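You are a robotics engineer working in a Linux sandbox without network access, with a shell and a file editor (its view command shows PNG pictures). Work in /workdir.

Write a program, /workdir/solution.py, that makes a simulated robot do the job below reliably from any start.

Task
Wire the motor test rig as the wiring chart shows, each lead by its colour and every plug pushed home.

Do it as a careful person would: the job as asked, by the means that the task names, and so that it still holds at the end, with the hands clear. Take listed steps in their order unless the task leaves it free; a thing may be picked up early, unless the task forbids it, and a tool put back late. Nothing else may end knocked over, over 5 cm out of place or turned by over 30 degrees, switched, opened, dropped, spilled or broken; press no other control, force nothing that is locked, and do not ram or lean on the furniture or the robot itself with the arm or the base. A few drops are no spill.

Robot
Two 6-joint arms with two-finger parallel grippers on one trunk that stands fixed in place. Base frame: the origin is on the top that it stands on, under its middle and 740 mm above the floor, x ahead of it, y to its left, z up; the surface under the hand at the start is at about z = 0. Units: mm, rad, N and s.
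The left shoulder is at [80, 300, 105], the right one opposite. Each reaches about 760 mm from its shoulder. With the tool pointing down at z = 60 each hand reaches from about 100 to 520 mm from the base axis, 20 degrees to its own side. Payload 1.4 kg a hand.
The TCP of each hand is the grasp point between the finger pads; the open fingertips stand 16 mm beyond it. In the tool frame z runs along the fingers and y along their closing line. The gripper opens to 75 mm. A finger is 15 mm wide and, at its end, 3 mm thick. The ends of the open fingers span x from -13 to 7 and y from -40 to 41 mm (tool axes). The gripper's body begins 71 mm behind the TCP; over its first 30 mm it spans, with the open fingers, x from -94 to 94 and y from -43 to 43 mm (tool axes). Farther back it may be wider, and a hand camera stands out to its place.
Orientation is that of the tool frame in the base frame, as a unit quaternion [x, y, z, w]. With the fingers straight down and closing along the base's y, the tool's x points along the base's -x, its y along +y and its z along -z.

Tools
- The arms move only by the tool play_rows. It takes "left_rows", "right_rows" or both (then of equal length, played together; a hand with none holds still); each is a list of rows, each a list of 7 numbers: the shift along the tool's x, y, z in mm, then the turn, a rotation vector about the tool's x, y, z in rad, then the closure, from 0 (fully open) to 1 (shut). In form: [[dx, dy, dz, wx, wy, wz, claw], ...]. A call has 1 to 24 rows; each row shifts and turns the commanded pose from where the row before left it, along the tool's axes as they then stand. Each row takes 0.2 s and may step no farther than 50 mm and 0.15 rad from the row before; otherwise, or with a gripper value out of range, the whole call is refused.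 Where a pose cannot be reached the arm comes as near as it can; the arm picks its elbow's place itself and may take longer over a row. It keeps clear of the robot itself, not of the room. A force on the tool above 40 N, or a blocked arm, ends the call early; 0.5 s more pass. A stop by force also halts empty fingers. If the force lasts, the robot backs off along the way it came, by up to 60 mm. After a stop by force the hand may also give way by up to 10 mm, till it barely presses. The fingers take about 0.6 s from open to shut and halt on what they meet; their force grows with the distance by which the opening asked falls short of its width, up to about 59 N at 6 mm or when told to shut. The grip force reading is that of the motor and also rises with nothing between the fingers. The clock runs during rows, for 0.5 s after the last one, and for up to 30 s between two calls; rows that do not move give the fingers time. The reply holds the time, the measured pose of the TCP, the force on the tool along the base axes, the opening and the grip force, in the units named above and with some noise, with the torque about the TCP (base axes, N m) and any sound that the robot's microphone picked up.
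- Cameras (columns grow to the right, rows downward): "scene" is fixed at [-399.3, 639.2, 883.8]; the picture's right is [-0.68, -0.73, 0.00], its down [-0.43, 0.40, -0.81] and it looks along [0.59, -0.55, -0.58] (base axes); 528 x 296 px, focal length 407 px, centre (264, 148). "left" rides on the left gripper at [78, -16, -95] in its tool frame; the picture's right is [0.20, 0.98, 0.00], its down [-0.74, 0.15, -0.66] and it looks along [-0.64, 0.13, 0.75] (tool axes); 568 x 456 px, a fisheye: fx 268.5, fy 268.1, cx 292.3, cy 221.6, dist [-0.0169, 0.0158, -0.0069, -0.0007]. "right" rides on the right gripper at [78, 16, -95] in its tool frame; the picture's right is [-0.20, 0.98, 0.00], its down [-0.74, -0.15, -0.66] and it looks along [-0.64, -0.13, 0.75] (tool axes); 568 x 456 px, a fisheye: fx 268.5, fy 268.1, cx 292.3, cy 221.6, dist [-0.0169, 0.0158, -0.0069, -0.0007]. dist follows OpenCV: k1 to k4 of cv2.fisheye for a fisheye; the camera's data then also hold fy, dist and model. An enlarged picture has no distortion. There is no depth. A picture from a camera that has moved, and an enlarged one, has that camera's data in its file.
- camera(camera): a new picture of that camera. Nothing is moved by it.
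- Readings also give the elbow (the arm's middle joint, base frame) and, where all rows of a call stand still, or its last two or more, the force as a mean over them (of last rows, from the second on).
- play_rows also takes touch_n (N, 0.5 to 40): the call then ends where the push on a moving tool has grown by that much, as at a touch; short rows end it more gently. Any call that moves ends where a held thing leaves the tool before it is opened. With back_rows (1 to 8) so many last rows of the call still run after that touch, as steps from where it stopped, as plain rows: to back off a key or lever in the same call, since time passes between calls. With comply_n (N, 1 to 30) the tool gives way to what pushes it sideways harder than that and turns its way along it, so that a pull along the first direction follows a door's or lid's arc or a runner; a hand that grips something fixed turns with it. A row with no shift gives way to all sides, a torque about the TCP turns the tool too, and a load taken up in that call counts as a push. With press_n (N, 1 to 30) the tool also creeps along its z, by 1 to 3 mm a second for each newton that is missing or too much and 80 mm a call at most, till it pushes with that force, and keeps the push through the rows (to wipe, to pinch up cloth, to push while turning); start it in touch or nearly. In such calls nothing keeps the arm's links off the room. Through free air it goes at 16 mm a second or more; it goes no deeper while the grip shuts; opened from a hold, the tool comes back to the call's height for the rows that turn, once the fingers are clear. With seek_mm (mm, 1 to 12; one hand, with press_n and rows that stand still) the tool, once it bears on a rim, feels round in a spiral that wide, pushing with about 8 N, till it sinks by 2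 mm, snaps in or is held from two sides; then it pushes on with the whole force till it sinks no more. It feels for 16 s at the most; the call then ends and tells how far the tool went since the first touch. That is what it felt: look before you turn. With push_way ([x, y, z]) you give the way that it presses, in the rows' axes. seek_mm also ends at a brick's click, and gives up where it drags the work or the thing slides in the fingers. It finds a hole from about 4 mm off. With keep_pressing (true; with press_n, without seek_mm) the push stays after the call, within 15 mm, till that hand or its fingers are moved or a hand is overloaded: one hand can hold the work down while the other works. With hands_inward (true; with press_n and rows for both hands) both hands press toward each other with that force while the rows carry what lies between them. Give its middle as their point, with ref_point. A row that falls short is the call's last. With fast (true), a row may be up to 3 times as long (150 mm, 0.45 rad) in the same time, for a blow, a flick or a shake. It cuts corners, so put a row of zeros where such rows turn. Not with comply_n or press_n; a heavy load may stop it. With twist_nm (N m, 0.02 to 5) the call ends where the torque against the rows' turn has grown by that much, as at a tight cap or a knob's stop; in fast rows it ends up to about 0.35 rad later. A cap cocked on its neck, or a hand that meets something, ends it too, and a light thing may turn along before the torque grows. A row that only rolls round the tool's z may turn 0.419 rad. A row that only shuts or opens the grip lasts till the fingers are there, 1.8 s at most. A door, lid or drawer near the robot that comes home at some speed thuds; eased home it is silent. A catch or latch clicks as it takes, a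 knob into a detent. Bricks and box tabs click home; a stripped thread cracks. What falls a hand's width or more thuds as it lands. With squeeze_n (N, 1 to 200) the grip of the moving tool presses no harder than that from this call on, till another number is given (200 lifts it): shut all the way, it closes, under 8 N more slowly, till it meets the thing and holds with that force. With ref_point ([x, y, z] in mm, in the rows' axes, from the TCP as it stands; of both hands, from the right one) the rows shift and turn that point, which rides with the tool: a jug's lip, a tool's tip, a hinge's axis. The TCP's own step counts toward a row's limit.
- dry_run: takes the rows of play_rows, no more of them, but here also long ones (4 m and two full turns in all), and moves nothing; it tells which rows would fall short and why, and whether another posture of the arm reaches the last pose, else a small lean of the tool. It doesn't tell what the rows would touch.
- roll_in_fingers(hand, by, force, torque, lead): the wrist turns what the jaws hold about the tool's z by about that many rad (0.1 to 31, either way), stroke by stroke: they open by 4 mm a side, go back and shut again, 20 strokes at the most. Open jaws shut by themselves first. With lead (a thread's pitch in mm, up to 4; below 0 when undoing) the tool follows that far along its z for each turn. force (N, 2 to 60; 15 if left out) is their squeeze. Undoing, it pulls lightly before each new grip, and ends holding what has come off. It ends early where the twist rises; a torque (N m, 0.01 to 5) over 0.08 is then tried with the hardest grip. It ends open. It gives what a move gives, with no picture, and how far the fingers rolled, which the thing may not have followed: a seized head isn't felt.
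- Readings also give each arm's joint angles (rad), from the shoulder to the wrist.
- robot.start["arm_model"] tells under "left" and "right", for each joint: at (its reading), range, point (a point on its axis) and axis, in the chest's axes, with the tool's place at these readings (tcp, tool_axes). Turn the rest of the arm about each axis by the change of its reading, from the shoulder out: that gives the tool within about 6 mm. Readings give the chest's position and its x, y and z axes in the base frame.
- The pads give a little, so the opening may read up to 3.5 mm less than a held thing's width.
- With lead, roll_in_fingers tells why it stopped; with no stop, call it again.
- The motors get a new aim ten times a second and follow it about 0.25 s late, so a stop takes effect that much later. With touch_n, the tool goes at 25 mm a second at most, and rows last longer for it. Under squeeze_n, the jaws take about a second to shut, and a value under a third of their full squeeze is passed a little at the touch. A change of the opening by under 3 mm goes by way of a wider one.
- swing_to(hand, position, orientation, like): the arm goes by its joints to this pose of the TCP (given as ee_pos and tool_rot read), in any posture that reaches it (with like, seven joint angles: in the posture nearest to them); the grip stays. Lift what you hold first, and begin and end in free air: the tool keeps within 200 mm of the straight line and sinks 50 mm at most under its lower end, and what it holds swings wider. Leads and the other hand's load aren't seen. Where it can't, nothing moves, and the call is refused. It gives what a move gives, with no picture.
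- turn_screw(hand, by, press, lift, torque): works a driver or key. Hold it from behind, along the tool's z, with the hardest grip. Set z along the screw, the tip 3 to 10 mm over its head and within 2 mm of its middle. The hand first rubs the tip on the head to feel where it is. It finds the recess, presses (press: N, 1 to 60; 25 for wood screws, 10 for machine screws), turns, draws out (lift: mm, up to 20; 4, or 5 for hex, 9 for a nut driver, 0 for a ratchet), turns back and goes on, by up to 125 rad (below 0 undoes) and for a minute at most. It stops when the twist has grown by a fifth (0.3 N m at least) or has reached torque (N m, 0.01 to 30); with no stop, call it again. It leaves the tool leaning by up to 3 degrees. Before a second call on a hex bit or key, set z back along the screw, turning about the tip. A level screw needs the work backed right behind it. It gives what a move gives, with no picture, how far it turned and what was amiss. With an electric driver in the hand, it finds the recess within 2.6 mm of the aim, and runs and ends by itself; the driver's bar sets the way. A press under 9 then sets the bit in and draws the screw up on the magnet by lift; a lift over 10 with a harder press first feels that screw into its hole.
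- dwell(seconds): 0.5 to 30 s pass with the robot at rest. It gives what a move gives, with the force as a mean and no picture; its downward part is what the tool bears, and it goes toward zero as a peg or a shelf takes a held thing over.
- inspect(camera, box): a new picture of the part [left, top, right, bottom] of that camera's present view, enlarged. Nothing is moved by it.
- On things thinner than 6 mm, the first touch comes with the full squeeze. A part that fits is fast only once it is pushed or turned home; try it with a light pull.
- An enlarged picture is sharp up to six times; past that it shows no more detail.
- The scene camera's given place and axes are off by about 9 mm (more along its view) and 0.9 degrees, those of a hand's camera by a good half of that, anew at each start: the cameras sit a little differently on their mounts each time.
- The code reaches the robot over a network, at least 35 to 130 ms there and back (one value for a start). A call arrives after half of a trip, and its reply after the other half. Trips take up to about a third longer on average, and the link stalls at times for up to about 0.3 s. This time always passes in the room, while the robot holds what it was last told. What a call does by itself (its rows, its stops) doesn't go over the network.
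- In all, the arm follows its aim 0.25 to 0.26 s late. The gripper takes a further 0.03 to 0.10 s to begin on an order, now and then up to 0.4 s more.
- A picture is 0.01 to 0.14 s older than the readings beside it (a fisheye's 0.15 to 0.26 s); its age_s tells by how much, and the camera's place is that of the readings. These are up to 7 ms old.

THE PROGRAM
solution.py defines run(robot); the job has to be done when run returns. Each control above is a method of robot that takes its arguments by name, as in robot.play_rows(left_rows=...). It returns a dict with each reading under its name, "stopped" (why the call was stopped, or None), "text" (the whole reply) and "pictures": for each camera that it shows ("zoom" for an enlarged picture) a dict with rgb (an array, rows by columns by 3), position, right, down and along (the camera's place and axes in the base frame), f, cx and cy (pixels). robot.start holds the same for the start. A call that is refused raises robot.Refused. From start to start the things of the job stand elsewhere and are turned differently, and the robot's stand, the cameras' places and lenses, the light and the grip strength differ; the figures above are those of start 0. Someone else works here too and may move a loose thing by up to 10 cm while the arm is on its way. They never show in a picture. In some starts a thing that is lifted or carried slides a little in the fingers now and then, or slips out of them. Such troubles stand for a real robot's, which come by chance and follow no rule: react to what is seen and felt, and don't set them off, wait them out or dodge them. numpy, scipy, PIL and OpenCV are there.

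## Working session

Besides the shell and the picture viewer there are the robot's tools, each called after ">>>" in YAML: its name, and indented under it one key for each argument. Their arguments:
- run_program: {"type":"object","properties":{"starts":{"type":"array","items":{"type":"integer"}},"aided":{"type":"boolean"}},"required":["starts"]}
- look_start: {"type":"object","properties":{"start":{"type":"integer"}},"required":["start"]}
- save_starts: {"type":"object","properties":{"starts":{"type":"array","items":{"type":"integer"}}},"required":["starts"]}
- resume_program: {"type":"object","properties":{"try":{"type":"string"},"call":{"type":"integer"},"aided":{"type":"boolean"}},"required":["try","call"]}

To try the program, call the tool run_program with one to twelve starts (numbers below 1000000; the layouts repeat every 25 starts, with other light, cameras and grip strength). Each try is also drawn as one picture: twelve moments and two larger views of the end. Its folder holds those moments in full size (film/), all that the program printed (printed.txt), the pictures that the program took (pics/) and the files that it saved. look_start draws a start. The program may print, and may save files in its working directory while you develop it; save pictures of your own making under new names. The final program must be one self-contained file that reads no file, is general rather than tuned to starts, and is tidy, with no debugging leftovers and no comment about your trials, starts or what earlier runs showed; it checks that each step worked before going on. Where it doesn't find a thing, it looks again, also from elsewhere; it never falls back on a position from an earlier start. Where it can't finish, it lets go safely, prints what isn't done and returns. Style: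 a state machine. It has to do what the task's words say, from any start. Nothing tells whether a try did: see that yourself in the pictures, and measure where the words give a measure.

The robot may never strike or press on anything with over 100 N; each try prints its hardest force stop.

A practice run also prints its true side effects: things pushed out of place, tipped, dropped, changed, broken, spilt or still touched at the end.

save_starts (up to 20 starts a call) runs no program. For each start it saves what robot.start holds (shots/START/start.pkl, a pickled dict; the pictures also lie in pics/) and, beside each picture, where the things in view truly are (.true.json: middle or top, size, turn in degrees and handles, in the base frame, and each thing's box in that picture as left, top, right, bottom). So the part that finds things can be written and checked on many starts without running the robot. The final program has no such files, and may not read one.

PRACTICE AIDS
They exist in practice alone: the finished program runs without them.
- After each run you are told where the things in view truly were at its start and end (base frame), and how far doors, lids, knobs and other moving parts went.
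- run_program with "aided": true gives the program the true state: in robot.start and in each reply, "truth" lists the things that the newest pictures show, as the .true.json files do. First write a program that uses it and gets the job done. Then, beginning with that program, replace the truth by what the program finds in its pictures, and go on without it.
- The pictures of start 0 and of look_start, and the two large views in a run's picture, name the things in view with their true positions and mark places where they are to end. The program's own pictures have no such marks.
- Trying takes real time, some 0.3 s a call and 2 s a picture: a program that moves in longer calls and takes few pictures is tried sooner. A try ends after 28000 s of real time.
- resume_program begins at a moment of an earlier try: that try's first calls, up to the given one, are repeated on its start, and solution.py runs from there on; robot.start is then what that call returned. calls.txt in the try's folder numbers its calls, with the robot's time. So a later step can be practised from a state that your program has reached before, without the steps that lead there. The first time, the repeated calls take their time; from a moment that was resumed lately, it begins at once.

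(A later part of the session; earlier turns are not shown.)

```bash
cd /workdir && cat tmp/lag.py; cat dev/stops.py; for s in 0 1 2 10 11; do grep -n "EXC" runs/015_start$s/notes.txt | head -2 | cut -c1-150; done; python3 dev/stops.py 015_start{0,1,2,3,4,5,6,7,8,9,10,11} | cut -c1-230
```

```text
exec(open('/workdir/tmp/lib.py').read())
run=sys.argv[1]; lo,hi=map(int,sys.argv[2:4]); st,C=calls(run)
P=lambda r,h:Pose(r[h+'_ee_pos'],Rotation.from_quat(r[h+'_tool_rot']).as_matrix())
cmd={h:P(st,h) for h in HANDS}
for i,(n,kw,r) in enumerate(C):
    if n!='play_rows' or isinstance(r,str): continue
    h='left' if 'left_rows' in kw else 'right'
    for row in kw[h+'_rows']: cmd[h]=cmd[h]*Pose(row[:3],turn(row[3:6]))
    lag=P(r,h).minus(cmd[h])
    if lo<=i+1<=hi:
        extra=[l[:150] for l in r['text'].splitlines() if not l.startswith(('t:','left_','right_','chest'))]
        print(i+1,h[0],len(kw[h+'_rows']),'cmd',np.round(cmd[h].p),'lag',np.round(lag*(1,1,1,57,57,57)),np.round(r[h+'_joint angles'],1)[[0,1,3,4,5,6]],extra)
    if r['stopped']: cmd[h]=P(r,h)
import sys; exec(open('/workdir/tmp/lib.py').read())
for run in sys.argv[1:]:
    st,C=calls(run); print(run)
    for i,(n,kw,r) in enumerate(C):
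        if isinstance(r,str): print(i+1,'REFUSED',r[:150]); continue
        if n!='play_rows': continue
        h='left' if 'left_rows' in kw else 'right'
        heard=[l for l in r['text'].splitlines() if l.startswith('heard')]
        if r['stopped'] or heard: print(' ',i+1,h[0],len(kw[h+'_rows']),np.round(r[h+'_ee_pos']),np.round(r[h+'_contact_force']),heard,(r['stopped'] or '')[11:135])
382:453 613s r EXC Traceback (most recent call last):
403:463 631s r EXC Traceback (most recent call last):
348:377 533s l EXC Traceback (most recent call last):
646:767 1068s r EXC Traceback (most recent call last):
520:678 860s r EXC Traceback (most recent call last):
580:732 953s l EXC Traceback (most recent call last):
600:761 970s l EXC Traceback (most recent call last):
015_start0
  111 l 5 [429. -14.  59.] [-13.   3.  -2.] ['heard: snap'] 
  155 l 6 [426. 248.  53.] [-7. -1. -3.] ['heard: snap'] 
  199 l 7 [428. 209.  55.] [-12.   1.  -5.] ['heard: snap'] 
  242 r 6 [ 426. -165.   61.] [-14.   0.   1.] ['heard: snap'] 
  286 r 6 [ 424. -125.   62.] [-14.  -2.  -2.] ['heard: snap'] 
  330 r 6 [ 425. -324.   61.] [-13.  -1.  -2.] ['heard: snap'] 
  371 r 6 [ 426. -364.   61.] [-14.   1.   2.] ['heard: snap'] 
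  395 r 4 [ 411. -244.   27.] [-2.  1.  5.] [] row 3 (right hand): the force on the tool passed its limit at 47 N (the readings are from after the stop); the commanded pos
  397 r 3 [ 408. -246.   22.] [-3. -2. -0.] [] row 2 (right hand): the force on the tool passed its limit at 48 N (the readings are from after the stop); the commanded pos
  414 r 6 [ 416. -206.   64.] [-11.   0.   0.] ['heard: snap'] 
  438 r 5 [ 401. -183.   26.] [-8. -4.  6.] [] row 5 (right hand): the force on the tool passed its limit at 42 N (the readings are from after the stop); the commanded pos
015_start1
  72 r 8 [ 425. -227.   60.] [-18.   0.   0.] ['heard: snap'] 
  120 r 6 [ 424. -425.   61.] [-10.   0.   1.] ['heard: snap'] 
  190 l 6 [425. 138.  71.] [-15.   2.  -2.] ['heard: snap'] 
  291 r 5 [411. -76.  55.] [-2. -2. -2.] [] row 5 (right hand): the arm was blocked; the commanded pose is now the measured one
  309 r 5 [425. -72.  60.] [-4.  4.  2.] ['heard: snap'] 
  352 l 5 [ 420. -136.   69.] [-12.   6.  -4.] ['heard: snap'] 
  409 l 5 [421.   6.  70.] [-14.   3.  -5.] ['heard: snap'] 
  448 l 6 [424.  96.  71.] [-8. -1.  1.] ['heard: snap'] 
  491 r 6 [ 424. -160.   60.] [-8.  0. -1.] ['heard: snap'] 
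  557 r 6 [ 428. -465.   64.] [-9. -2.  2.] ['heard: snap'] 
  596 r 6 [ 426. -306.   61.] [-12.   0.  -4.] ['heard: snap'] 
  636 r 5 [ 425. -506.   62.] [-8. -0. -1.] ['heard: snap'] 
  673 r 6 [ 425. -267.   61.] [-14.  -1.  -2.] ['heard: snap'] 
015_start2
  93 r 6 [ 426. -307.   59.] [-12.   1.  -2.] ['heard: snap'] 
  173 r 6 [ 424. -122.   58.] [-15.  -3.  -2.] ['heard: snap'] 
  215 l 6 [427. 148.  56.] [-12.   3.  -3.] ['heard: snap'] 
  273 l 6 [428. 108.  55.] [-14.   3.   0.] ['heard: snap'] 
  341 r 5 [426.  16.  60.] [-10.  -2.   0.] ['heard: snap'] 
  392 r 6 [ 423. -228.   60.] [-11.  -2.   5.] ['heard: snap'] 
  446 r 6 [ 425. -425.   61.] [-16.   3.  -4.] ['heard: snap'] 
  488 r 5 [ 427. -465.   62.] [-15.   3.  -6.] ['heard: snap'] 
  520 r 10 [ 342. -486.   79.] [ 3. -3.  0.] [] row 5 (right hand): the force on the tool passed its limit at 40 N (the readings are from after the stop); the commanded pos
  521 r 24 [ 344. -472.   79.] [-1.  6. -2.] [] row 2 (right hand): the force on the tool passed its limit at 40 N (the readings are from after the stop); the commanded pos
  573 r 6 [ 423. -268.   59.] [-14.  -1.  -0.] ['heard: snap'] 
  613 l 5 [430. -68.  57.] [-14.   5.  -2.] ['heard: snap'] 
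  678 r 6 [ 426. -162.   59.] [-12.  -2.  -3.] ['heard: snap'] 
  721 r 6 [ 420. -507.   61.] [-17.   2.  -0.] ['heard: snap'] 
015_start3
  75 r 7 [ 424. -365.   61.] [-8. -1. -0.] ['heard: snap'] 
  114 r 6 [ 425. -206.   62.] [-14.  -4.  -6.] ['heard: snap'] 
  151 r 5 [425. -18.  63.] [-10.  -1.  -2.] ['heard: snap'] 
  192 l 6 [428. 248.  52.] [-4. -0.  2.] ['heard: snap'] 
  230 l 6 [427. 210.  52.] [-12.   2.  -3.] ['heard: snap'] 
  291 l 6 [428. 125.  52.] [-9. -2.  4.] ['heard: snap'] 
  354 l 5 [428.  36.  54.] [-14.   4.  -2.] ['heard: snap'] 
  397 l 5 [432. -50.  60.] [-20.   6.  -1.] ['heard: snap'] 
  444 r 6 [ 424. -325.   62.] [-10.   0.  -1.] ['heard: snap'] 
  483 r 5 [ 426. -125.   62.] [-14.  -2.  -6.] ['heard: snap'] 
  555 l 4 [ 430. -156.   56.] [-20.   6.  -6.] ['heard: snap'] 
  668 r 3 [ 403. -482.   86.] [2. 0. 0.] ['heard: thud'] row 2 (right hand): the held thing left the tool; the commanded pose is now the measured one
  677 r 7 [ 421. -418.   70.] [-2.  0. -1.] [] row 7 (right hand): the arm was blocked (hand on something outside); the commanded pose is now the measured one
  709 r 7 [ 250. -376.  160.] [ 0. -2.  3.] [] row 7 (right hand): the force on the tool passed its limit at 44 N (the readings are from after the stop); the commanded pos
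015_start4
  93 r 7 [ 423. -415.   61.] [-10.  -1.   2.] ['heard: snap'] 
  136 r 6 [ 425. -257.   61.] [-10.  -1.   4.] ['heard: snap'] 
  200 r 6 [ 426. -217.   61.] [-7. -1.  0.] ['heard: snap'] 
  259 r 6 [ 424. -176.   62.] [-8.  0. -2.] ['heard: snap'] 
  305 l 6 [426.  63.  63.] [-15.   3.  -2.] ['heard: snap'] 
  349 l 6 [412. -22.  59.] [-2.  2. -2.] [] row 6 (left hand): the arm was blocked; the commanded pose is now the measured one
  367 l 5 [425. -27.  64.] [-6. -5.  2.] ['heard: snap'] 
  440 l 6 [425. 152.  64.] [-13.   2.  -4.] ['heard: snap'] 
  484 l 6 [426. 193.  63.] [-9. -1. -2.] ['heard: snap'] 
  530 l 4 [ 424. -114.   66.] [-8. -5.  0.] ['heard: snap'] 
  589 r 6 [427. -70.  62.] [-9.  0. -3.] ['heard: snap'] 
  626 r 5 [ 427. -456.   60.] [-10.   0.  -1.] ['heard: snap'] 
  669 r 6 [ 430. -376.   62.] [-8.  1. -4.] ['heard: snap'] 
015_start5
  76 r 6 [ 427. -205.   64.] [-10.  -2.  -2.] ['heard: snap'] 
  119 r 6 [ 423. -123.   66.] [-9. -0. -2.] ['heard: snap'] 
  164 r 6 [ 425. -326.   63.] [-8.  1. -3.] ['heard: snap'] 
  204 r 6 [ 426. -366.   64.] [-10.  -0.  -4.] ['heard: snap'] 
  241 r 5 [426. -16.  65.] [-12.  -1.  -1.] ['heard: snap'] 
  283 l 6 [426. 119.  57.] [-15.  -0.  -1.] ['heard: snap'] 
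  328 l 5 [417.  34.  56.] [-3.  2. -1.] [] row 5 (left hand): the arm was blocked; the commanded pose is now the measured one
  343 l 5 [427.  29.  58.] [-13.   2.   1.] ['heard: snap'] 
  370 l 3 [282. 182.  15.] [0. 0. 6.] [] row 1 (left hand): the force on the tool passed its limit at 40 N (the readings are from after the stop); the commanded pose
  387 l 5 [426. -59.  60.] [-15.   4.  -1.] ['heard: snap'] 
  434 l 7 [427. 206.  58.] [-18.   2.  -4.] ['heard: snap'] 
  461 l 17 [332. 223.  90.] [ 5. -7. -1.] ['heard: pop, pop'] 
  482 l 6 [417. 246.  52.] [ 2. -2. -1.] [] row 6 (left hand): the arm was blocked; the commanded pose is now the measured one
  498 l 6 [425. 246.  58.] [-13.  -0.  -3.] ['heard: snap'] 
  594 r 6 [ 411. -433.   60.] [-5.  0.  0.] [] row 6 (right hand): the arm was blocked; the commanded pose is now the measured one
  616 r 6 [ 427. -407.   65.] [-9.  0. -9.] ['heard: snap'] 
  656 r 6 [ 429. -165.   64.] [-12.  -1.  -1.] ['heard: snap'] 
015_start6
  78 r 6 [ 420. -118.   70.] [-4.  2. -0.] ['heard: snap'] 
  116 r 6 [ 424. -324.   72.] [-13.   0.  -1.] ['heard: snap'] 
  157 r 6 [ 424. -202.   71.] [-9. -1. -1.] ['heard: snap'] 
  196 r 6 [ 426. -366.   73.] [-12.   1.  -3.] ['heard: snap'] 
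  290 l 6 [428. -16.  57.] [-14.   4.  -3.] ['heard: snap'] 
  444 l 5 [427. 121.  54.] [-8. -1.  2.] ['heard: snap'] 
  484 l 5 [430. -55.  58.] [-14.   5.  -2.] ['heard: snap'] 
  527 l 7 [426. 208.  54.] [-10.   0.   1.] ['heard: snap'] 
  633 l 6 [426. 247.  54.] [-8. -0. -1.] ['heard: snap'] 
  675 r 6 [ 425. -410.   73.] [-8.  2. -6.] ['heard: snap'] 
  701 r 4 [ 396. -218.   27.] [-5. -5. 16.] [] row 4 (right hand): the force on the tool passed its limit at 40 N (the readings are from after the stop); the commanded pos
  760 r 6 [ 416. -160.   70.] [-15.   1.   8.] ['heard: snap'] 
  804 r 5 [419.  38.  69.] [-12.  -2.  -5.] ['heard: snap'] 
015_start7
  69 r 6 [ 424. -468.   64.] [-8. -1.  2.] ['heard: snap'] 
  112 r 6 [ 426. -306.   66.] [-17.  -1.  -8.] ['heard: snap'] 
  148 r 6 [ 424. -117.   65.] [-12.  -4.  -4.] ['heard: snap'] 
  189 r 5 [422.  23.  66.] [-8.  1. -1.] ['heard: snap'] 
  234 l 5 [426. 103.  64.] [-16.   3.  -6.] ['heard: snap'] 
  273 l 5 [428. 144.  64.] [-13.   1. -10.] ['heard: snap'] 
  315 r 5 [423. -68.  65.] [-6.  1. -2.] ['heard: snap'] 
  354 r 7 [ 425. -268.   65.] [-14.   0.  -3.] ['heard: snap'] 
  407 r 6 [ 425. -158.   66.] [-12.  -3.  -4.] ['heard: snap'] 
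  445 r 6 [ 422. -509.   65.] [-8. -1.  2.] ['heard: snap'] 
  483 r 6 [ 426. -226.   64.] [-10.  -1.   1.] ['heard: snap'] 
  525 r 6 [ 423. -428.   64.] [-12.   0.   0.] ['heard: snap'] 
015_start8
  94 r 6 [ 425. -258.   60.] [-14.  -2.  -9.] ['heard: snap'] 
  133 r 6 [ 426. -455.   59.] [-7. -3.  5.] ['heard: snap'] 
  247 r 6 [ 425. -218.   61.] [-7.  0. -4.] ['heard: snap'] 
  293 r 6 [418.  64.  59.] [3. 4. 0.] [] row 6 (right hand): the arm was blocked; the commanded pose is now the measured one
  309 r 5 [426.  68.  63.] [-10.   2.  -1.] ['heard: snap'] 
  363 r 6 [425. -71.  62.] [-9.  3. -0.] ['heard: snap'] 
  408 l 6 [ 428. -107.   62.] [-14.   5.  -3.] ['heard: snap'] 
  455 l 6 [426. 157.  58.] [-13.   1.  -6.] ['heard: snap'] 
  496 l 6 [428. 197.  57.] [-13.   3.  -3.] ['heard: snap'] 
  546 l 6 [413. -14.  58.] [-4.  4. -2.] [] row 5 (left hand): the arm was blocked; the commanded pose is now the measured one
  571 l 6 [413. -14.  56.] [-4.  4. -3.] [] row 5 (left hand): the arm was blocked; the commanded pose is now the measured one
  616 l 5 [424. -21.  60.] [-12.   4.  -5.] ['heard: snap'] 
  658 r 7 [ 424. -178.   60.] [-13.  -1.  -0.] ['heard: snap'] 
  719 r 7 [ 422. -375.   59.] [-9. -1. -1.] ['heard: snap'] 
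  757 r 6 [ 425. -415.   59.] [-15.   1.  -0.] ['heard: snap'] 
015_start9
  71 r 7 [ 426. -304.   64.] [-13.   0.  -5.] ['heard: snap'] 
  112 r 7 [423. -63.  62.] [-14.  -3.  -0.] ['heard: snap'] 
  155 l 6 [426. 218.  57.] [-10.   1.  -6.] ['heard: snap'] 
  194 l 5 [426. 128.  57.] [-8. -1. -2.] ['heard: snap'] 
  239 l 6 [426.  41.  58.] [-13.   6.  -2.] ['heard: snap'] 
  299 r 5 [422. -23.  62.] [-16.  -4.   1.] ['heard: snap'] 
  347 l 6 [425. 305.  57.] [-9. -1.  2.] ['heard: snap'] 
  391 l 6 [426.  81.  58.] [-8. -1.  2.] ['heard: snap'] 
  428 l 7 [424. 344.  57.] [-11.   0.  -0.] ['heard: snap'] 
  499 r 6 [ 425. -264.   63.] [-7.  0.  0.] ['heard: snap'] 
  539 r 5 [ 423. -103.   63.] [-12.  -2.  -7.] ['heard: snap'] 
  609 r 4 [ 417. -285.   25.] [-9. -0. 15.] [] row 3 (right hand): the force on the tool passed its limit at 40 N (the readings are from after the stop); the commanded pos
  697 r 15 [ 282. -216.  105.] [ 1.  0. -2.] ['heard: pop'] 
015_start10
  71 r 5 [424.  24.  65.] [-10.   1.   1.] ['heard: snap'] 
  109 r 5 [425. -68.  64.] [-11.  -3.  -4.] ['heard: snap'] 
  150 r 6 [ 425. -117.   65.] [-8.  2. -1.] ['heard: snap'] 
  188 r 6 [ 426. -306.   65.] [-10.  -0.   2.] ['heard: snap'] 
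  227 r 5 [ 425. -509.   66.] [-11.  -1.  -3.] ['heard: snap'] 
  272 r 6 [ 427. -267.   64.] [-8. -1. -1.] ['heard: snap'] 
  311 r 7 [ 425. -226.   66.] [-20.  -3.  -1.] ['heard: snap'] 
  350 r 6 [ 423. -468.   65.] [-14.   1.  -2.] ['heard: snap'] 
  390 r 6 [ 421. -428.   65.] [-14.   1.  -2.] ['heard: snap'] 
  440 l 6 [427. 143.  65.] [-5. -2.  3.] ['heard: snap'] 
  483 l 6 [427. 102.  65.] [-7.  0.  0.] ['heard: snap'] 
  618 r 5 [ 426. -158.   68.] [-13.  -3.  -8.] ['heard: snap'] 
015_start11
  83 r 5 [421. -74.  63.] [-9.  1.  0.] ['heard: snap'] 
  129 r 6 [ 426. -274.   63.] [-14.  -0.  -5.] ['heard: snap'] 
  167 r 6 [ 425. -154.   63.] [-17.  -3.  -2.] ['heard: snap'] 
  209 r 6 [ 425. -315.   63.] [-14.   1.  -3.] ['heard: snap'] 
  252 l 5 [429.  28.  62.] [-10.   3.  -1.] ['heard: snap'] 
  294 l 7 [425. 296.  59.] [-15.   1.   0.] ['heard: snap'] 
  335 l 6 [427. 256.  60.] [-17.   2.  -8.] ['heard: snap'] 
  373 l 6 [423. 168.  61.] [-12.   2.   2.] ['heard: snap'] 
  437 r 6 [ 421. -356.   60.] [2. 1. 0.] ['heard: snap'] row 6 (right hand): the arm was blocked; the commanded pose is now the measured one
  489 r 5 [ 427. -114.   64.] [-14.  -1.  -4.] ['heard: snap'] 
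  559 l 5 [414.  80.  54.] [-3.  1. -2.] [] row 5 (left hand): the arm was blocked; the commanded pose is now the measured one
  584 l 5 [416.  78.  55.] [-1.  1. -1.] [] row 5 (left hand): the arm was blocked; the commanded pose is now the measured one
  603 l 5 [412.  81.  55.] [-2.  2. -2.] [] row 5 (left hand): the arm was blocked; the commanded pose is now the measured one
  624 l 5 [410.  83.  53.] [ 0. -0. -1.] [] row 5 (left hand): the arm was blocked; the commanded pose is now the measured one
  643 l 6 [428.  78.  61.] [-9. -0.  0.] ['heard: snap'] 
  683 l 5 [426. -12.  62.] [-8. -1. -2.] ['heard: snap'] 
```

```bash
cd /workdir && python3 dev/att.py 015_start{0,2,3,5,6,9,11} | cut -c1-170
```

```text
== 015_start0
  51 r ora N    (-88,-266,6) h14 s0 0.9 w0*@-19  W10.9 set_down ->(-130,-360) let_go  
  84 l red c+   (-38,-168,6) h-18 s0 0.9 w0@-20  W9.9 push release gap-0.1 0.7 
 124 l red s+   (-18,-110,6) h-15 s-1 0.9 w0@-20  W9.9 push release gap-0.2 0.7 
 168 l bla s-   (-100,34,6) h27 s0 0.7 w4@-17  W9.9 push release gap-0.2 0.7 
 215 r blu cB   (-73,-354,6) h-23 s-1 0.9 w0@-20  W9.9 push release gap-0.1 0.8 
 255 r yel cA   (-78,-603,6) h-6 s-1 0.9 w0@-20  W9.9 push release gap-0.1 0.7 
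 305 r yel m1   (-157,-599,6) h-64 s-1 0.8 w0@-20  W9.9 push release gap-0.1 0.7 
 343 r gre m2   (-49,-530,6) h-22 s0 0.9 w0@-20  W9.9 push release gap-0.2 0.7 
 384 r gre cC   (-9,-498,6) h-33 s0 0.9 w1@-20  W9.7 push release gap0.1 0.7 
 427 r blu m3   (-11,-410,6) h14 s0 0.5 w7@-20 out39 W0.0 let_go  
EXC 453
EXC 463
EXC 473
EXC 483
== 015_start2
  45 r ora N    (-94,-294,6) h18 s-1 0.8 w0*@-19  W10.8 set_down ->(-130,-360) let_go  
  69 r gre cC   (-70,-472,5) h-11 s0 0.9 w0@-20  W9.9 push release gap-0.2 0.7 
 106 r blu N    (-37,-361,6) h-11 s-1 0.9 w0*@-20  W9.9 set_down ->(-55,-330) let_go  
 130 r red c+   (-40,-204,6) h-6 s-1 0.9 w0@-20  W9.9 push push release gap-0.1 0.8 
 189 l red s+   (-33,-141,6) h13 s0 0.9 w1@-20  W9.9 push release gap-0.9 0.8 
 228 l bla s-   (-86,29,6) h-7 s-1 0.8 w0@-20 out26 W9.9 push push release gap-0.7 0.8 
 289 r blu N    (-56,-330,6) h-1 s-1 0.9 w0*@-20  W9.9 set_down ->(-55,-330) let_go  
 313 r ora tOUT (-106,-251,6) h12 s0 0.8 w0@-19  W10.8 push release gap-0.3 0.8 
 366 r yel cA   (-50,-591,6) h15 s-1 0.9 w0@-20  W9.9 push release gap0.1 0.7 
 405 r yel m1   (-77,-603,6) h-55 s-1 0.9 w0@-20  W9.9 push push release gap0.1 0.7 
 459 r gre m2   (-80,-540,6) h-32 s0 0.9 w2@-20 out39 W9.9 nofit push release gap-0.2 0.7 
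 501 r blu m3   (-52,-418,6) h-27 s-1 0.9 w2@-20 out39 W9.9 put_back let_go  STOP@520 limit at 40 N (the reading
 529 r blu cB   (-72,-358,6) h33 s-2 0.9 w0@-20  W10.4 push push release gap-0.1 0.8 
 589 l ora cIN  (-149,-325,6) h-89 s-1 0.9 w2@-19 out28 W10.8 push release gap0.4 0.8 
 626 l bla c-   (-35,-19,5) h39 s0 0.6 w13cable*@-61 out61 W1.7 set_down ->(-80,-300) let_go  
 654 r bla c-   (-67,-324,6) h-29 s0 0.8 w0@-20  W9.9 push release gap0.1 0.8 
 691 r blu m3   (-60,-582,6) h11 s-1 0.8 w3@-20 out40 W9.9 push release gap-0.2 0.8 
     734 search
        motor 3 [-0.1 0.5] 0.76 58
     743 survey
     747 survey
     752 survey
     757 survey
     762 survey
EXC 767
     767 inspect
        motor 3 [ 0.05 -1. ] 0.0 0
        motor 3 [ 0.05 -1. ] 0.0 0
        motor 3 [ 0.05 -1. ] 0.0 0
     779 search
        motor 3 [ 0.05 -1. ] 0.0 0
        motor 3 [ 0.05 -1. ] 0.0 0
        motor 3 [ 0.05 -1. ] 0.0 0
     800 survey
     805 survey
== 015_start3
  51 r gre m2   (-55,-433,6) h2 s-1 0.9 w0@-20  W10.0 push release gap-0.2 0.7 
  88 r gre cC   (-87,-403,6) h55 s0 0.9 w0@-20  W10.0 push release gap0.1 0.7 
 127 r red c+   (-82,-167,6) h3 s-1 0.9 w0@-20  W10.0 push release gap-0.1 0.7 
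 167 l red s+   (-83,-105,6) h27 s0 0.9 w0@-20  W10.0 push release gap-0.2 0.8 
 205 l bla s-   (-18,-47,6) h4 s0 0.9 w0@-20  W10.0 push release gap-0.5 0.8 
 243 l bla N    (-15,-107,5) h4 s0 0.7 w0*@-20  W10.0 set_down ->(-55,-170) let_go  
 267 l ora tOUT (-92,-242,6) h-10 s0 0.9 w1@-19 out24 W11.1 push release gap0.1 0.8 
 304 l blu N    (-17,-239,6) h-2 s0 0.9 w3*@-20 out27 W10.0 set_down ->(-55,-70) let_go  
 328 l ora cIN  (-104,-254,6) h-56 s0 0.9 w0@-19  W11.1 push release gap-0.1 0.8 
 367 l bla c-   (-53,-179,6) h-21 s0 0.7 w0@-20  W10.0 push release gap0.1 0.8 
 418 r yel m1   (-134,-627,8) h-10 s-1 0.9 w0@-20  W10.0 push release gap0.1 0.7 
 457 r yel cA   (-112,-508,6) h46 s-1 0.9 w0@-20  W10.0 push release gap-0.1 0.7 
 499 l blu N    (-113,-82,5) h27 s-17 0.9 w0*@-18 out26 W10.0 set_down put_back let_go  
 521 l blu cB   (-112,-77,5) h28 s-17 0.9 w2@-18 out17 W10.0 push release gap-0.9 0.7 
 577 r blu m3   (-20,-317,9) h5 s-2 0.9 w13cable*@-41 out55 W1.1 set_down ->(-55,-510) put_back let_go  
 601 r blu m3   (-37,-494,5) h-73 s-36 0.0     
 613 r blu m3   (-53,-474,27) h-67 s-39 0.9 w14@-14  W10.0 push push let_go  STOP@668 e commanded pose is now the
 686 r blu m3   (-124,-627,15) h-125 s17 0.9 w8*@-21  W10.0 set_down ->(-55,-650) let_go  
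     710 survey
     714 survey
     719 survey
     724 survey
     729 survey
     736 survey
== 015_start5
  51 r gre cC   (-64,-488,6) h10 s0 0.9 w0@-20  W9.8 push release gap-0.1 0.7 
  95 r yel cA   (-84,-594,8) h4 s-1 0.9 w0@-20  W9.8 push release gap-0.1 0.7 
 138 r yel m1   (-105,-616,6) h-64 s0 0.9 w0@-20  W9.8 push release gap0.1 0.7 
 177 r gre m2   (-52,-554,6) h-26 s0 0.9 w2@-20 out37 W9.8 push release gap-0.2 0.7 
 217 r red c+   (-110,-194,6) h-20 s-2 0.8 w0@-20  W9.8 push release gap0.1 0.7 
 257 l ora tOUT (-55,-249,6) h-29 s0 0.9 w0@-19  W11.0 push release gap0.1 0.8 
 296 l ora cIN  (-110,-269,6) h-60 s0 0.9 w0@-19 out13 W10.9 push push release gap0.2 0.9 STOP@328 d pose is now the measured
 356 l bla c-   (-146,-76,6) h-36 s0 0.8 w0@-20  W13.9 push release gap-0.7 0.8 STOP@370 limit at 40 N (the readings
 406 l bla s-   (-115,-23,6) h67 s-1 0.9 w0@-20  W9.8 push release gap-0.2 0.8 
 447 l red s+   (-87,-128,6) h30 s0 0.9 w4@-20 out39 W9.8 push push release gap-0.8 0.8 STOP@482 d pose is now the measured
 520 r blu m3   (-46,-395,6) h7 s-1 0.8 w8@-20 out40 W9.8 push push push release gap-0.2 0.8 STOP@594 ed pose is now the measured
 629 r blu cB   (-77,-482,6) h85 s-1 0.9 w4@-17  W9.8 push release gap-0.3 0.7 
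     666 search
        supply + [0.35 0. ] 0.74 51
     681 survey
     709 survey
     728 survey
     756 survey
     775 survey
     794 survey
     813 survey
     832 survey
== 015_start6
  51 r yel cA   (-23,-553,6) h-11 s0 0.9 w0@-20  W9.8 push release gap-0.1 0.7 
  91 r yel m1   (-54,-595,6) h-45 s0 0.9 w0@-20  W9.8 push release gap-0.1 0.7 
 129 r gre cC   (-42,-454,6) h0 s0 0.9 w0@-20  W9.8 push release gap-0.5 0.7 
 170 r gre m2   (-42,-514,6) h1 s-1 0.9 w0@-20  W9.8 push release gap-0.1 0.7 
 209 r ora N    (-77,-237,6) h32 s0 0.9 w0*@-19  W10.9 set_down ->(-130,-140) let_go  
 236 l ora cIN  (-102,-259,8) h-14 s-3 0.9 w0@-18  W10.9 set_down ->(-105,-240) let_go  
 263 l red c+   (-43,-189,6) h-13 s0 0.9 w0@-20  W9.8 push release gap-0.1 0.7 
 303 l red N    (-29,-129,6) h1 s0 0.9 w0*@-20  W9.8 set_down ->(-55,-170) let_go  
 327 l ora cIN  (-107,-236,6) h25 s-1 0.9 w0@-19  W10.9 set_down ->(-105,-230) let_go  
 354 l ora cIN  (-106,-224,6) h23 s-1 0.9 w0@-19  W10.9 set_down ->(-105,-230) let_go  
 381 l ora cIN  (-104,-226,7) h19 s-4 0.9 w0@-18  W10.9 push set_down ->(-80,-230) let_go  
 420 l ora tOUT (-140,-135,6) h58 s0 0.9 w0@-19  W10.9 push release gap0.4 0.8 
 457 l bla c-   (-91,-66,6) h-12 s0 0.8 w0@-20  W9.8 push release gap-0.8 0.8 
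 503 l bla s-   (-90,-13,5) h61 s0 0.8 w0@-20  W9.9 push release gap-0.5 0.8 
 540 l ora cIN  (-51,-251,6) h-28 s-16 0.8 w5@-10 out15 W0.0 let_go  
 562 l red s+   (-13,-152,8) h-9 s-9 0.9 w15cable*@-50 out46 W0.0 let_go  
 582 l red s+   (-12,-150,7) h-15 s-4 0.9 w15cable*@-50 out49 W0.6 set_down ->(-130,-10) let_go  
 606 l red s+   (-148,31,5) h56 s0 0.9 w0@-20  W9.9 push release gap-0.1 0.7 
 649 r blu m3   (-14,-395,6) h16 s0 0.9 w0@-20  W9.8 push release gap-0.7 0.7 
 688 r blu cB   (-19,-450,6) h9 s-1 0.9 w8@-20 out40 W0.0 let_go  
 710 r blu cB   (-23,-436,6) h15 s-1 0.9 w19cable*@-51 out70 W0.0 let_go  
 732 r blu cB   (-32,-408,6) h40 s-1 0.9 w3@-20  W9.8 push release gap-0.1 0.7 
 773 r ora cIN  (-83,-281,6) h-74 s-16 0.4 w5@-17 out24 W10.7 push release gap1.6 0.8 
     814 inspect
        motor 3 [ 1.55 -0.5 ] 0.77 11
        motor 3 [ 1.85 -1. ] 0.47 17
        motor 3 [2.15 0. ] 0.74 19
== 015_start9
  45 r blu m3   (-37,-414,6) h1 s-1 0.9 w0@-20  W9.9 push release gap-0.1 0.8 
  84 r blu cB   (-64,-379,6) h49 s-1 0.9 w0@-20  W9.9 push release gap-0.1 0.8 
 128 l ora tOUT (-68,-239,6) h8 s1 0.9 w0@-19  W11.0 push release gap0.1 0.8 
 168 l ora cIN  (-97,-261,6) h-52 s0 0.8 w2@-19  W11.0 push release gap0.1 0.8 
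 207 l bla c-   (-58,-46,5) h0 s0 0.9 w0@-20  W9.9 push release gap-0.7 0.8 
 255 r yel cA   (-54,-548,6) h0 s-1 0.9 w0@-20  W9.9 push push release gap0.6 0.8 
 321 l bla s-   (-79,-12,6) h58 s0 0.8 w0@-20  W9.9 push release gap-0.1 0.8 
 360 l red c+   (-47,-148,6) h14 s0 0.9 w0@-20  W9.9 push release gap-0.2 0.8 
 404 l red s+   (-49,-79,6) h22 s0 0.9 w0@-20  W9.9 push release gap-0.5 0.7 
 450 r yel m1   (-8,-647,6) h-49 s0 0.9 w14cable*@-80 out61 W1.1 set_down ->(-55,-540) let_go  
 474 r gre m2   (-84,-511,6) h7 s-1 0.9 w0@-20  W9.9 push release gap-0.2 0.7 
 512 r gre cC   (-91,-437,6) h36 s0 0.9 w8@-20 out39 W9.9 push release gap-0.1 0.7 
 552 r yel m1   (-13,-595,7) h3 s-9 0.9 w21cable*@-50 out69 W0.0 let_go  
 574 r yel m1   (-13,-604,7) h-3 s-7 0.9 w19cable*@-40 out52 W0.0 let_go  
 596 r yel m1   (-14,-609,6) h-9 s-12 0.8 w17*@-4 out23 W0.0 let_go  
 618 r yel m1   (-13,-608,6) h-13 s-15 0.9 w21cable*@-49 out69 W0.0 let_go  
 640 r yel m1   (-17,-611,6) h-13 s-11 0.9 w12@-12 out30 W0.0 let_go  
 662 r yel m1   (-16,-610,6) h-16 s-13 0.9 w14*@-8 out28 W0.0 let_go  
 684 r yel m1   (-16,-611,6) h-16 s-9 0.9 w18cable*@-69 out88 W2.6 set_down ->(-55,-540) let_go  
== 015_start11
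  45 r yel cA   (-109,-564,8) h23 s0 0.9 w0@-20  W9.9 push push release gap-0.1 0.8 
 102 r yel m1   (-106,-590,6) h-55 s-1 0.9 w0@-20  W9.9 push release gap-0.2 0.7 
 142 r gre cC   (-23,-475,6) h-30 s0 0.9 w0@-20 out10 W9.9 push release gap-0.1 0.7 
 180 r gre m2   (-48,-527,6) h-21 s-1 0.9 w0@-20  W9.9 push release gap-0.2 0.7 
 225 l red c+   (-115,-166,6) h33 s-1 0.9 w0@-20  W9.9 push release gap-0.5 0.8 
 265 l red s+   (-148,-115,6) h33 s-1 0.9 w1@-20  W9.9 push release gap-0.2 0.7 
 307 l bla s-   (-22,-34,5) h10 s0 0.9 w0@-20  W9.9 push release gap-0.3 0.7 
 348 l ora tOUT (-29,-239,8) h-10 s-3 0.9 w1@-18  W10.8 push release gap0.2 0.8 
 395 r blu m3   (-94,-410,7) h-11 s-1 0.9 w3@-20 out39 W9.9 push release gap0.7 0.5 STOP@437 ed pose is now the measured
 455 r blu cB   (-113,-308,6) h89 s-1 0.9 w3@-20  W9.9 push release gap-0.5 0.8 
 505 l ora cIN  (-37,-296,6) h-40 s1 0.9 w15cable*@-40  W1.6 set_down ->(-55,-190) let_go  
 531 l ora cIN  (-39,-200,6) h-8 s0 0.9 w0@-19  W11.1 push push push push push release gap0.1 0.8 STOP@559 d pose is now the measured
 656 l bla c-   (-11,-91,5) h25 s0 0.9 w9@-17  W9.9 push release gap-0.3 0.7 
     690 inspect
        supply + [ 0.05 -1. ] 0.75 15
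        supply + [ 0.35 -1. ] 0.78 15
        supply + [-0.1 0.5] 0.74 11
     699 search
        supply + [0.35 0. ] 0.74 48
     708 survey
     712 survey
     717 survey
     722 survey
     727 survey
EXC 732
     732 inspect
        supply + [-12.55 -0.5 ] 0.14 0
        supply + [-12.4 -1. ] 0.14 3
        supply + [-12.4 -1. ] 0.14 4
     744 search
        supply + [-12.4 -1. ] 0.14 2
        supply + [-12.25 -0.5 ] 0.14 4
        supply + [0.35 1. ] 0.04 0
EXC 761
     761 search
        supply + [2.3 0. ] 0.22 0
        supply + [2.3 0. ] 0.22 0
        supply + [2.45 0.5 ] 0.23 0
EXC 778
     778 search
        supply + [-12.25 -1. ] 0.13 0
        supply + [-12.25 -1. ] 0.13 2
        supply + [-12.25 -1. ] 0.14 0
EXC 795
```

```bash
cd /workdir && python3 tmp/lag.py 015_start0 438 457 | cut -c1-260; echo; python3 tmp/lag.py 015_start1 368 378 | cut -c1-260; echo;  python3 tmp/lag.py 015_start10 620 680 | cut -c1-260
```

```text
438 r 5 cmd [ 408. -144.   27.] lag [ -7. -39.  -1. -10.   1.  -4.] [0.5 0.  2.3 0.1 2.  0.4] ["right joints allow a turn about the tool's z of: [1.571, -2.618]", 'stops so far: 3, the hardest at 48 N', 'stopped in row 5 (right hand): the force on the tool pas
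439 r 6 cmd [ 393. -164.   20.] lag [  7. -13.   4.  -3.  -3.  -3.] [0.5 0.  2.3 0.1 1.9 0.4] ["right joints allow a turn about the tool's z of: [1.571, -2.618]", 'stops so far: 3, the hardest at 48 N']
440 r 4 cmd [ 388. -156.   17.] lag [ 12. -20.   6.  -5.  -4.  -4.] [0.5 0.  2.3 0.1 1.9 0.4] ["right joints allow a turn about the tool's z of: [1.571, -2.618]", 'stops so far: 3, the hardest at 48 N']
441 r 3 cmd [ 388. -156.   17.] lag [ 12. -11.   6.  -2.  -3.  -2.] [0.5 0.  2.3 0.1 1.9 0.4] ["right joints allow a turn about the tool's z of: [1.571, -2.618]", 'stops so far: 3, the hardest at 48 N']
442 r 3 cmd [ 388. -156.   17.] lag [ 12. -18.   5.  -4.  -4.  -4.] [0.5 0.  2.3 0.1 1.9 0.4] ["right joints allow a turn about the tool's z of: [1.571, -2.618]", 'stops so far: 3, the hardest at 48 N']
443 r 8 cmd [ 397. -168.  100.] lag [-1.  5. -3.  2.  1.  1.] [ 0.4 -0.1  2.1  0.4  1.8  0.4] ["right joints allow a turn about the tool's z of: [1.571, -2.618]", 'stops so far: 3, the hardest at 48 N']
444 r 6 cmd [335. -64. 143.] lag [-2.  1.  3.  2.  1.  1.] [0.7 0.3 1.4 1.3 1.6 0.7] ["right joints allow a turn about the tool's z of: [1.396, -2.793]", 'stops so far: 3, the hardest at 48 N']
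446 r 6 cmd [210.  27. 161.] lag [-5. -1.  6.  2.  1.  1.] [1.1 0.2 1.4 1.3 1.7 1.1] ["right joints allow a turn about the tool's z of: [0.873, -3.316]", 'stops so far: 3, the hardest at 48 N']
448 r 7 cmd [ 218. -164.  153.] lag [-1. -1. -2.  2.  0.  1.] [ 0.6 -0.3  2.   1.2  1.6  0.6] ["right joints allow a turn about the tool's z of: [1.396, -2.967]", 'stops so far: 3, the hardest at 48 N']
450 r 4 cmd [ 313. -165.  160.] lag [-1.  1. -1.  2.  0.  1.] [ 0.4 -0.   1.7  1.2  1.6  0.5] ["right joints allow a turn about the tool's z of: [1.571, -2.618]", 'stops so far: 3, the hardest at 48 N']
451 r 9 cmd [ 238. -413.  183.] lag [ 2. -2. -7.  2.  1.  1.] [-0.6 -0.2  1.8  1.4  1.5 -0.2] ["right joints allow a turn about the tool's z of: [2.443, -1.92]", 'stops so far: 3, the hardest at 48 N']
452 r 2 cmd [ 238. -413.  183.] lag [ 2. -2. -7.  2.  1.  1.] [-0.6 -0.2  1.8  1.4  1.5 -0.2] ["right joints allow a turn about the tool's z of: [2.443, -1.92]", 'stops so far: 3, the hardest at 48 N']
453 r 2 cmd [ 238. -413.  183.] lag [ 2. -2. -7.  2.  1.  1.] [-0.6 -0.2  1.8  1.4  1.5 -0.2] ["right joints allow a turn about the tool's z of: [2.443, -1.92]", 'stops so far: 3, the hardest at 48 N']
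454 r 12 cmd [334. -62. 143.] lag [-2.  3. -1.  2.  0.  1.] [0.7 0.3 1.4 1.3 1.6 0.7] ["right joints allow a turn about the tool's z of: [1.396, -2.793]", 'stops so far: 3, the hardest at 48 N']
456 r 6 cmd [210.  29. 161.] lag [-4. -1.  4.  2.  1.  1.] [1.1 0.2 1.4 1.3 1.7 1.1] ["right joints allow a turn about the tool's z of: [0.873, -3.316]", 'stops so far: 3, the hardest at 48 N']

368 l 5 cmd [435. -52. 251.] lag [-102.   25. -106.   -2.  -94.    9.] [0.9 0.6 1.  1.4 1.7 0.9] ["left joints allow a turn about the tool's z of: [2.967, -1.047]", 'stops so far: 1']
370 l 6 cmd [471.  43. 366.] lag [-264.   19. -205.   -3.  -94.    8.] [ 1.  -0.   1.7  1.3  1.8  1. ] ["left joints allow a turn about the tool's z of: [3.316, -1.047]", 'stops so far: 1']
372 l 7 cmd [ 446. -147.  384.] lag [-244.   18. -227.   -3.  -94.    8.] [1.3 0.7 0.8 1.5 2.  1.3] ["left joints allow a turn about the tool's z of: [0.175, -0.698]", 'stops so far: 1']
374 l 4 cmd [ 449. -146.  285.] lag [-148.   25. -117.   -2.  -94.    9.] [1.2 0.7 0.7 1.4 2.1 1.1] ["left joints allow a turn about the tool's z of: [0.349, -0.873]", 'stops so far: 1']
375 l 17 cmd [556. 384. 321.] lag [-331.   30. -115.   -3.  -95.    9.] [-0.6 -0.3  1.7  1.4  1.6 -0.1] ["left joints allow a turn about the tool's z of: [2.094, -2.443]", 'stops so far: 1']
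376 l 2 cmd [556. 384. 321.] lag [-331.   30. -115.   -3.  -95.    9.] [-0.6 -0.3  1.7  1.4  1.6 -0.1] ["left joints allow a turn about the tool's z of: [2.094, -2.443]", 'stops so far: 1']
377 l 2 cmd [556. 384. 321.] lag [-331.   30. -115.   -3.  -95.    9.] [-0.6 -0.3  1.7  1.4  1.6 -0.1] ["left joints allow a turn about the tool's z of: [2.094, -2.443]", 'stops so far: 1']
378 l 12 cmd [446.  31. 244.] lag [-115.   25.  -98.   -3.  -94.    9.] [0.7 0.3 1.4 1.3 1.7 0.7] ["left joints allow a turn about the tool's z of: [2.967, -1.222]", 'stops so far: 1']

620 r 20 cmd [ 425. -157.   71.] lag [-3.  2. -5. -0.  1.  0.] [0.5 0.1 2.1 0.3 1.9 0.4] ["right joints allow a turn about the tool's z of: [1.745, -2.443]"]
621 r 3 cmd [ 425. -157.   71.] lag [-2.  1. -3. -0.  0.  0.] [0.5 0.1 2.1 0.3 1.9 0.4] ["right joints allow a turn about the tool's z of: [1.745, -2.443]"]
622 r 3 cmd [ 405. -156.   94.] lag [-1.  1. -4. -0.  0.  0.] [ 0.5 -0.   2.1  0.4  1.9  0.4] ["right joints allow a turn about the tool's z of: [1.571, -2.618]"]
623 r 6 cmd [ 417. -159.  129.] lag [-1.  1. -2. -1.  0. -0.] [0.4 0.5 1.2 1.3 1.6 0.4] ["right joints allow a turn about the tool's z of: [1.745, -2.443]"]
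626 r 5 cmd [ 316. -157.  164.] lag [-1.  2. -2. -0.  1.  0.] [ 0.5 -0.   1.7  1.2  1.7  0.5] ["right joints allow a turn about the tool's z of: [1.571, -2.618]"]
627 r 9 cmd [ 230. -411.  190.] lag [-2.  1.  0. -1.  0. -0.] [-0.6 -0.3  1.8  1.4  1.5 -0.1] ["right joints allow a turn about the tool's z of: [2.443, -2.094]"]
628 l 8 cmd [321. 219. 140.] lag [-1.  0. -0. -0.  0.  0.] [ 0.3 -0.2  1.9  1.   1.6  0. ] ["left joints allow a turn about the tool's z of: [2.269, -2.094]"]
629 l 5 cmd [415. 142. 129.] lag [-0.  1. -0.  0. -0.  0.] [0.4 0.5 1.2 1.3 1.6 0.3] ["left joints allow a turn about the tool's z of: [2.443, -1.745]"]
632 l 5 cmd [316. 142. 163.] lag [-1.  0. -0. -0.  1. -0.] [0.6 0.  1.6 1.2 1.7 0.5] ["left joints allow a turn about the tool's z of: [2.618, -1.571]"]
633 l 10 cmd [231. 410. 190.] lag [-1.  2.  2.  0.  0.  0.] [-0.6 -0.3  1.8  1.4  1.5 -0.1] ["left joints allow a turn about the tool's z of: [2.094, -2.443]"]
634 r 8 cmd [ 321. -221.  142.] lag [-3.  3. -2. -0.  0.  0.] [ 0.3 -0.2  1.9  1.   1.6  0.1] ["right joints allow a turn about the tool's z of: [2.094, -2.269]"]
635 r 4 cmd [ 324. -171.  131.] lag [-2.  3. -2. -0. -0.  0.] [0.4 0.  1.8 1.1 1.7 0.4] ["right joints allow a turn about the tool's z of: [1.571, -2.618]"]
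637 r 6 cmd [201. -71. 142.] lag [-1.  2. -3. -1.  0.  0.] [ 1.  -0.1  1.8  1.2  1.8  1. ] ["right joints allow a turn about the tool's z of: [1.047, -3.316]"]
639 r 7 cmd [ 204. -268.  139.] lag [-1.  1.  2. -1.  0. -0.] [ 0.2 -0.6  2.2  1.3  1.6  0.2] ["right joints allow a turn about the tool's z of: [2.094, -2.618]"]
641 r 5 cmd [ 316. -269.  163.] lag [-0.  0. -0. -1.  0. -0.] [ 0.1 -0.2  1.8  1.2  1.6  0.1] ["right joints allow a turn about the tool's z of: [2.094, -2.269]"]
642 r 6 cmd [ 230. -411.  190.] lag [-1.  2.  0. -1.  0.  0.] [-0.6 -0.3  1.8  1.4  1.5 -0.1] ["right joints allow a turn about the tool's z of: [2.443, -2.094]"]
643 r 8 cmd [ 271. -201.  202.] lag [-1.  3. -1. -0.  0.  0.] [ 0.6 -0.4  1.9  1.1  1.9  0.5] ["right joints allow a turn about the tool's z of: [1.571, -2.793]"]
645 r 13 cmd [-131. -198.  167.] lag [281.  -0.  22.  -1. -14.  -0.] [ 1.1 -0.6  2.   1.5  2.   1.1] ['right hand out of reach, approached as far as the arm can: row 4 (row 4: joint 4 at its end (1 is at the shoulder); short by 12.0 mm and 0.017 rad)', "right 
646 r 10 cmd [-411. -200.  214.] lag [560.   2. -26.  -1. -29.  -1.] [ 1.1 -0.6  2.   1.5  2.   1.1] ['right hand out of reach, approached as far as the arm can: row 1 (row 1: joint 4 at its end (1 is at the shoulder); short by 31.0 mm and 0.035 rad)', "right 
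647 r 8 cmd [-338. -411.  173.] lag [565.  -1.  15.  -1. -29.  -1.] [-0.6 -0.3  1.8  1.4  1.5 -0.1] ["right joints allow a turn about the tool's z of: [2.443, -2.094]"]
648 r 12 cmd [-298.  -40.  132.] lag [586.  -1.  38.  -1. -29.  -0.] [1.  0.1 1.6 1.2 2.  0.9] ["right joints allow a turn about the tool's z of: [1.047, -3.142]"]
650 r 7 cmd [-285. -219.   89.] lag [603.  -2.  52.  -1. -29.  -1.] [ 0.3 -0.2  1.9  1.   1.6  0. ] ["right joints allow a turn about the tool's z of: [2.094, -2.269]"]
652 r 4 cmd [-285. -149.   50.] lag [622.  -2.  55.  -1. -29.  -0.] [ 0.5 -0.1  2.   0.8  1.6  0.1] ["right joints allow a turn about the tool's z of: [1.92, -2.269]"]
654 r 5 cmd [-378. -155.   78.] lag [621.  -2.   7.  -1. -29.  -0.] [ 0.6 -0.2  2.1  1.   1.7  0.6] ["right joints allow a turn about the tool's z of: [1.396, -2.967]"]
656 r 2 cmd [-378. -125.   79.] lag [620.  -2.   6.  -1. -29.  -0.] [ 0.7 -0.1  2.   1.   1.7  0.7] ["right joints allow a turn about the tool's z of: [1.222, -2.967]"]
658 r 2 cmd [-373. -126.   93.] lag [613.  -2.   6.  -1. -29.  -1.] [ 0.7 -0.1  2.   1.1  1.7  0.7] ["right joints allow a turn about the tool's z of: [1.222, -2.967]"]
659 r 4 cmd [-290. -170.   78.] lag [609.  -4.  50.  -1. -29.  -1.] [0.4 0.  1.8 1.1 1.7 0.4] ["right joints allow a turn about the tool's z of: [1.571, -2.618]"]
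661 r 6 cmd [-393.  -68.  149.] lag [589.  -2. -11.  -1. -29.  -0.] [ 1.  -0.1  1.8  1.2  1.8  1. ] ["right joints allow a turn about the tool's z of: [1.047, -3.316]"]
663 r 7 cmd [-389. -267.  146.] lag [588.  -0.  -6.  -1. -29.  -1.] [ 0.3 -0.6  2.2  1.3  1.6  0.2] ["right joints allow a turn about the tool's z of: [2.094, -2.793]"]
665 r 5 cmd [-280. -271.  110.] lag [591.  -3.  52.  -1. -29.  -1.] [ 0.1 -0.2  1.8  1.2  1.6  0.1] ["right joints allow a turn about the tool's z of: [2.094, -2.269]"]
666 r 6 cmd [-338. -411.  173.] lag [566.  -1.  17.  -1. -29.  -1.] [-0.6 -0.3  1.8  1.4  1.5 -0.1] ["right joints allow a turn about the tool's z of: [2.443, -2.094]"]
667 r 8 cmd [-280. -219.   98.] lag [598.  -2.  54.  -1. -28.  -0.] [ 0.3 -0.2  1.9  1.   1.6  0.1] ["right joints allow a turn about the tool's z of: [2.094, -2.269]"]
669 r 14 cmd [-669. -228.  330.] lag [ 788.    5. -173.    1.  -35.    5.] [ 1.  -0.8  2.1  1.5  1.8  0.9] ['right hand out of reach, approached as far as the arm can: row 6 (row 6: joint 4 at its end (1 is at the shoulder); short by 11.0 mm and 0.0 rad)', "ri
670 r 9 cmd [-870. -207.  481.] lag [ 989.  -16. -325.    3.  -41.   10.] [ 1.  -0.8  2.1  1.5  1.8  0.9] ['right hand out of reach, approached as far as the arm can: row 1 (row 1: joint 4 at its end (1 is at the shoulder); short by 31.0 mm and 0.017 rad)', "r
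671 r 8 cmd [-792. -411.  454.] lag [1023.    1. -264.    3.  -41.   10.] [-0.6 -0.3  1.8  1.4  1.5 -0.1] ["right joints allow a turn about the tool's z of: [2.443, -2.094]"]
672 r 10 cmd [-718. -151.  368.] lag [1014.   16. -198.    3.  -41.   10.] [ 0.7 -0.2  1.8  1.1  1.9  0.6] ["right joints allow a turn about the tool's z of: [1.396, -2.967]"]
674 r 14 cmd [-1037.   -77.   642.] lag [1135.  -58. -477.    2.  -49.   11.] [ 1.5 -0.4  2.   1.5  2.   1.5] ['right hand out of reach, approached as far as the arm can: row 7 (row 7: joint 4 at its end (1 is at the shoulder); short by 33.0 mm and 0.017 rad)'
675 r 8 cmd [-1183.   -38.   816.] lag [1278.  -97. -652.    1.  -58.   11.] [ 1.5 -0.4  2.   1.5  2.   1.5] ['right hand out of reach, approached as far as the arm can: row 1 (row 1: joint 4 at its end (1 is at the shoulder); short by 31.0 mm and 0.017 rad)',
676 r 10 cmd [-1133.  -333.   746.] lag [1235.  188. -583.   12.  -64.   34.] [ 1.4 -0.4  2.   1.5  2.   1.5] ['right hand out of reach, approached as far as the arm can: row 1 (row 1: joint 4 at its end (1 is at the shoulder); short by 22.0 mm and 0.035 rad)'
677 r 10 cmd [-1162.  -626.   777.] lag [1270.  472. -613.   23.  -69.   56.] [ 1.4 -0.5  2.   1.5  1.9  1.4] ['right hand out of reach, approached as far as the arm can: row 1 (row 1: joint 4 at its end (1 is at the shoulder); short by 22.0 mm and 0.035 rad)'
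678 r 10 cmd [-1242.  -870.   900.] lag [1354.  707. -736.   34.  -71.   78.] [ 1.3 -0.5  2.   1.5  1.9  1.4] ['right hand out of reach, approached as far as the arm can: row 1 (row 1: joint 4 at its end (1 is at the shoulder); short by 21.0 mm and 0.035 rad)'
679 r 16 cmd [-1430.  -821.  1366.] lag [ 1541.   655. -1204.    22.   -84.    82.] [ 1.3 -0.5  2.   1.5  1.9  1.4] ['right hand out of reach, approached as far as the arm can: row 1 (row 1: joint 4 at its end (1 is at the shoulder); short by 30.0 mm and 0.017
680 r 16 cmd [-1591.  -801.  1841.] lag [ 1702.   631. -1680.    10.   -95.    86.] [ 1.3 -0.5  2.1  1.5  1.9  1.3] ['right hand out of reach, approached as far as the arm can: row 1 (row 1: joint 4 at its end (1 is at the shoulder); short by 31.0 mm and 0.017
```

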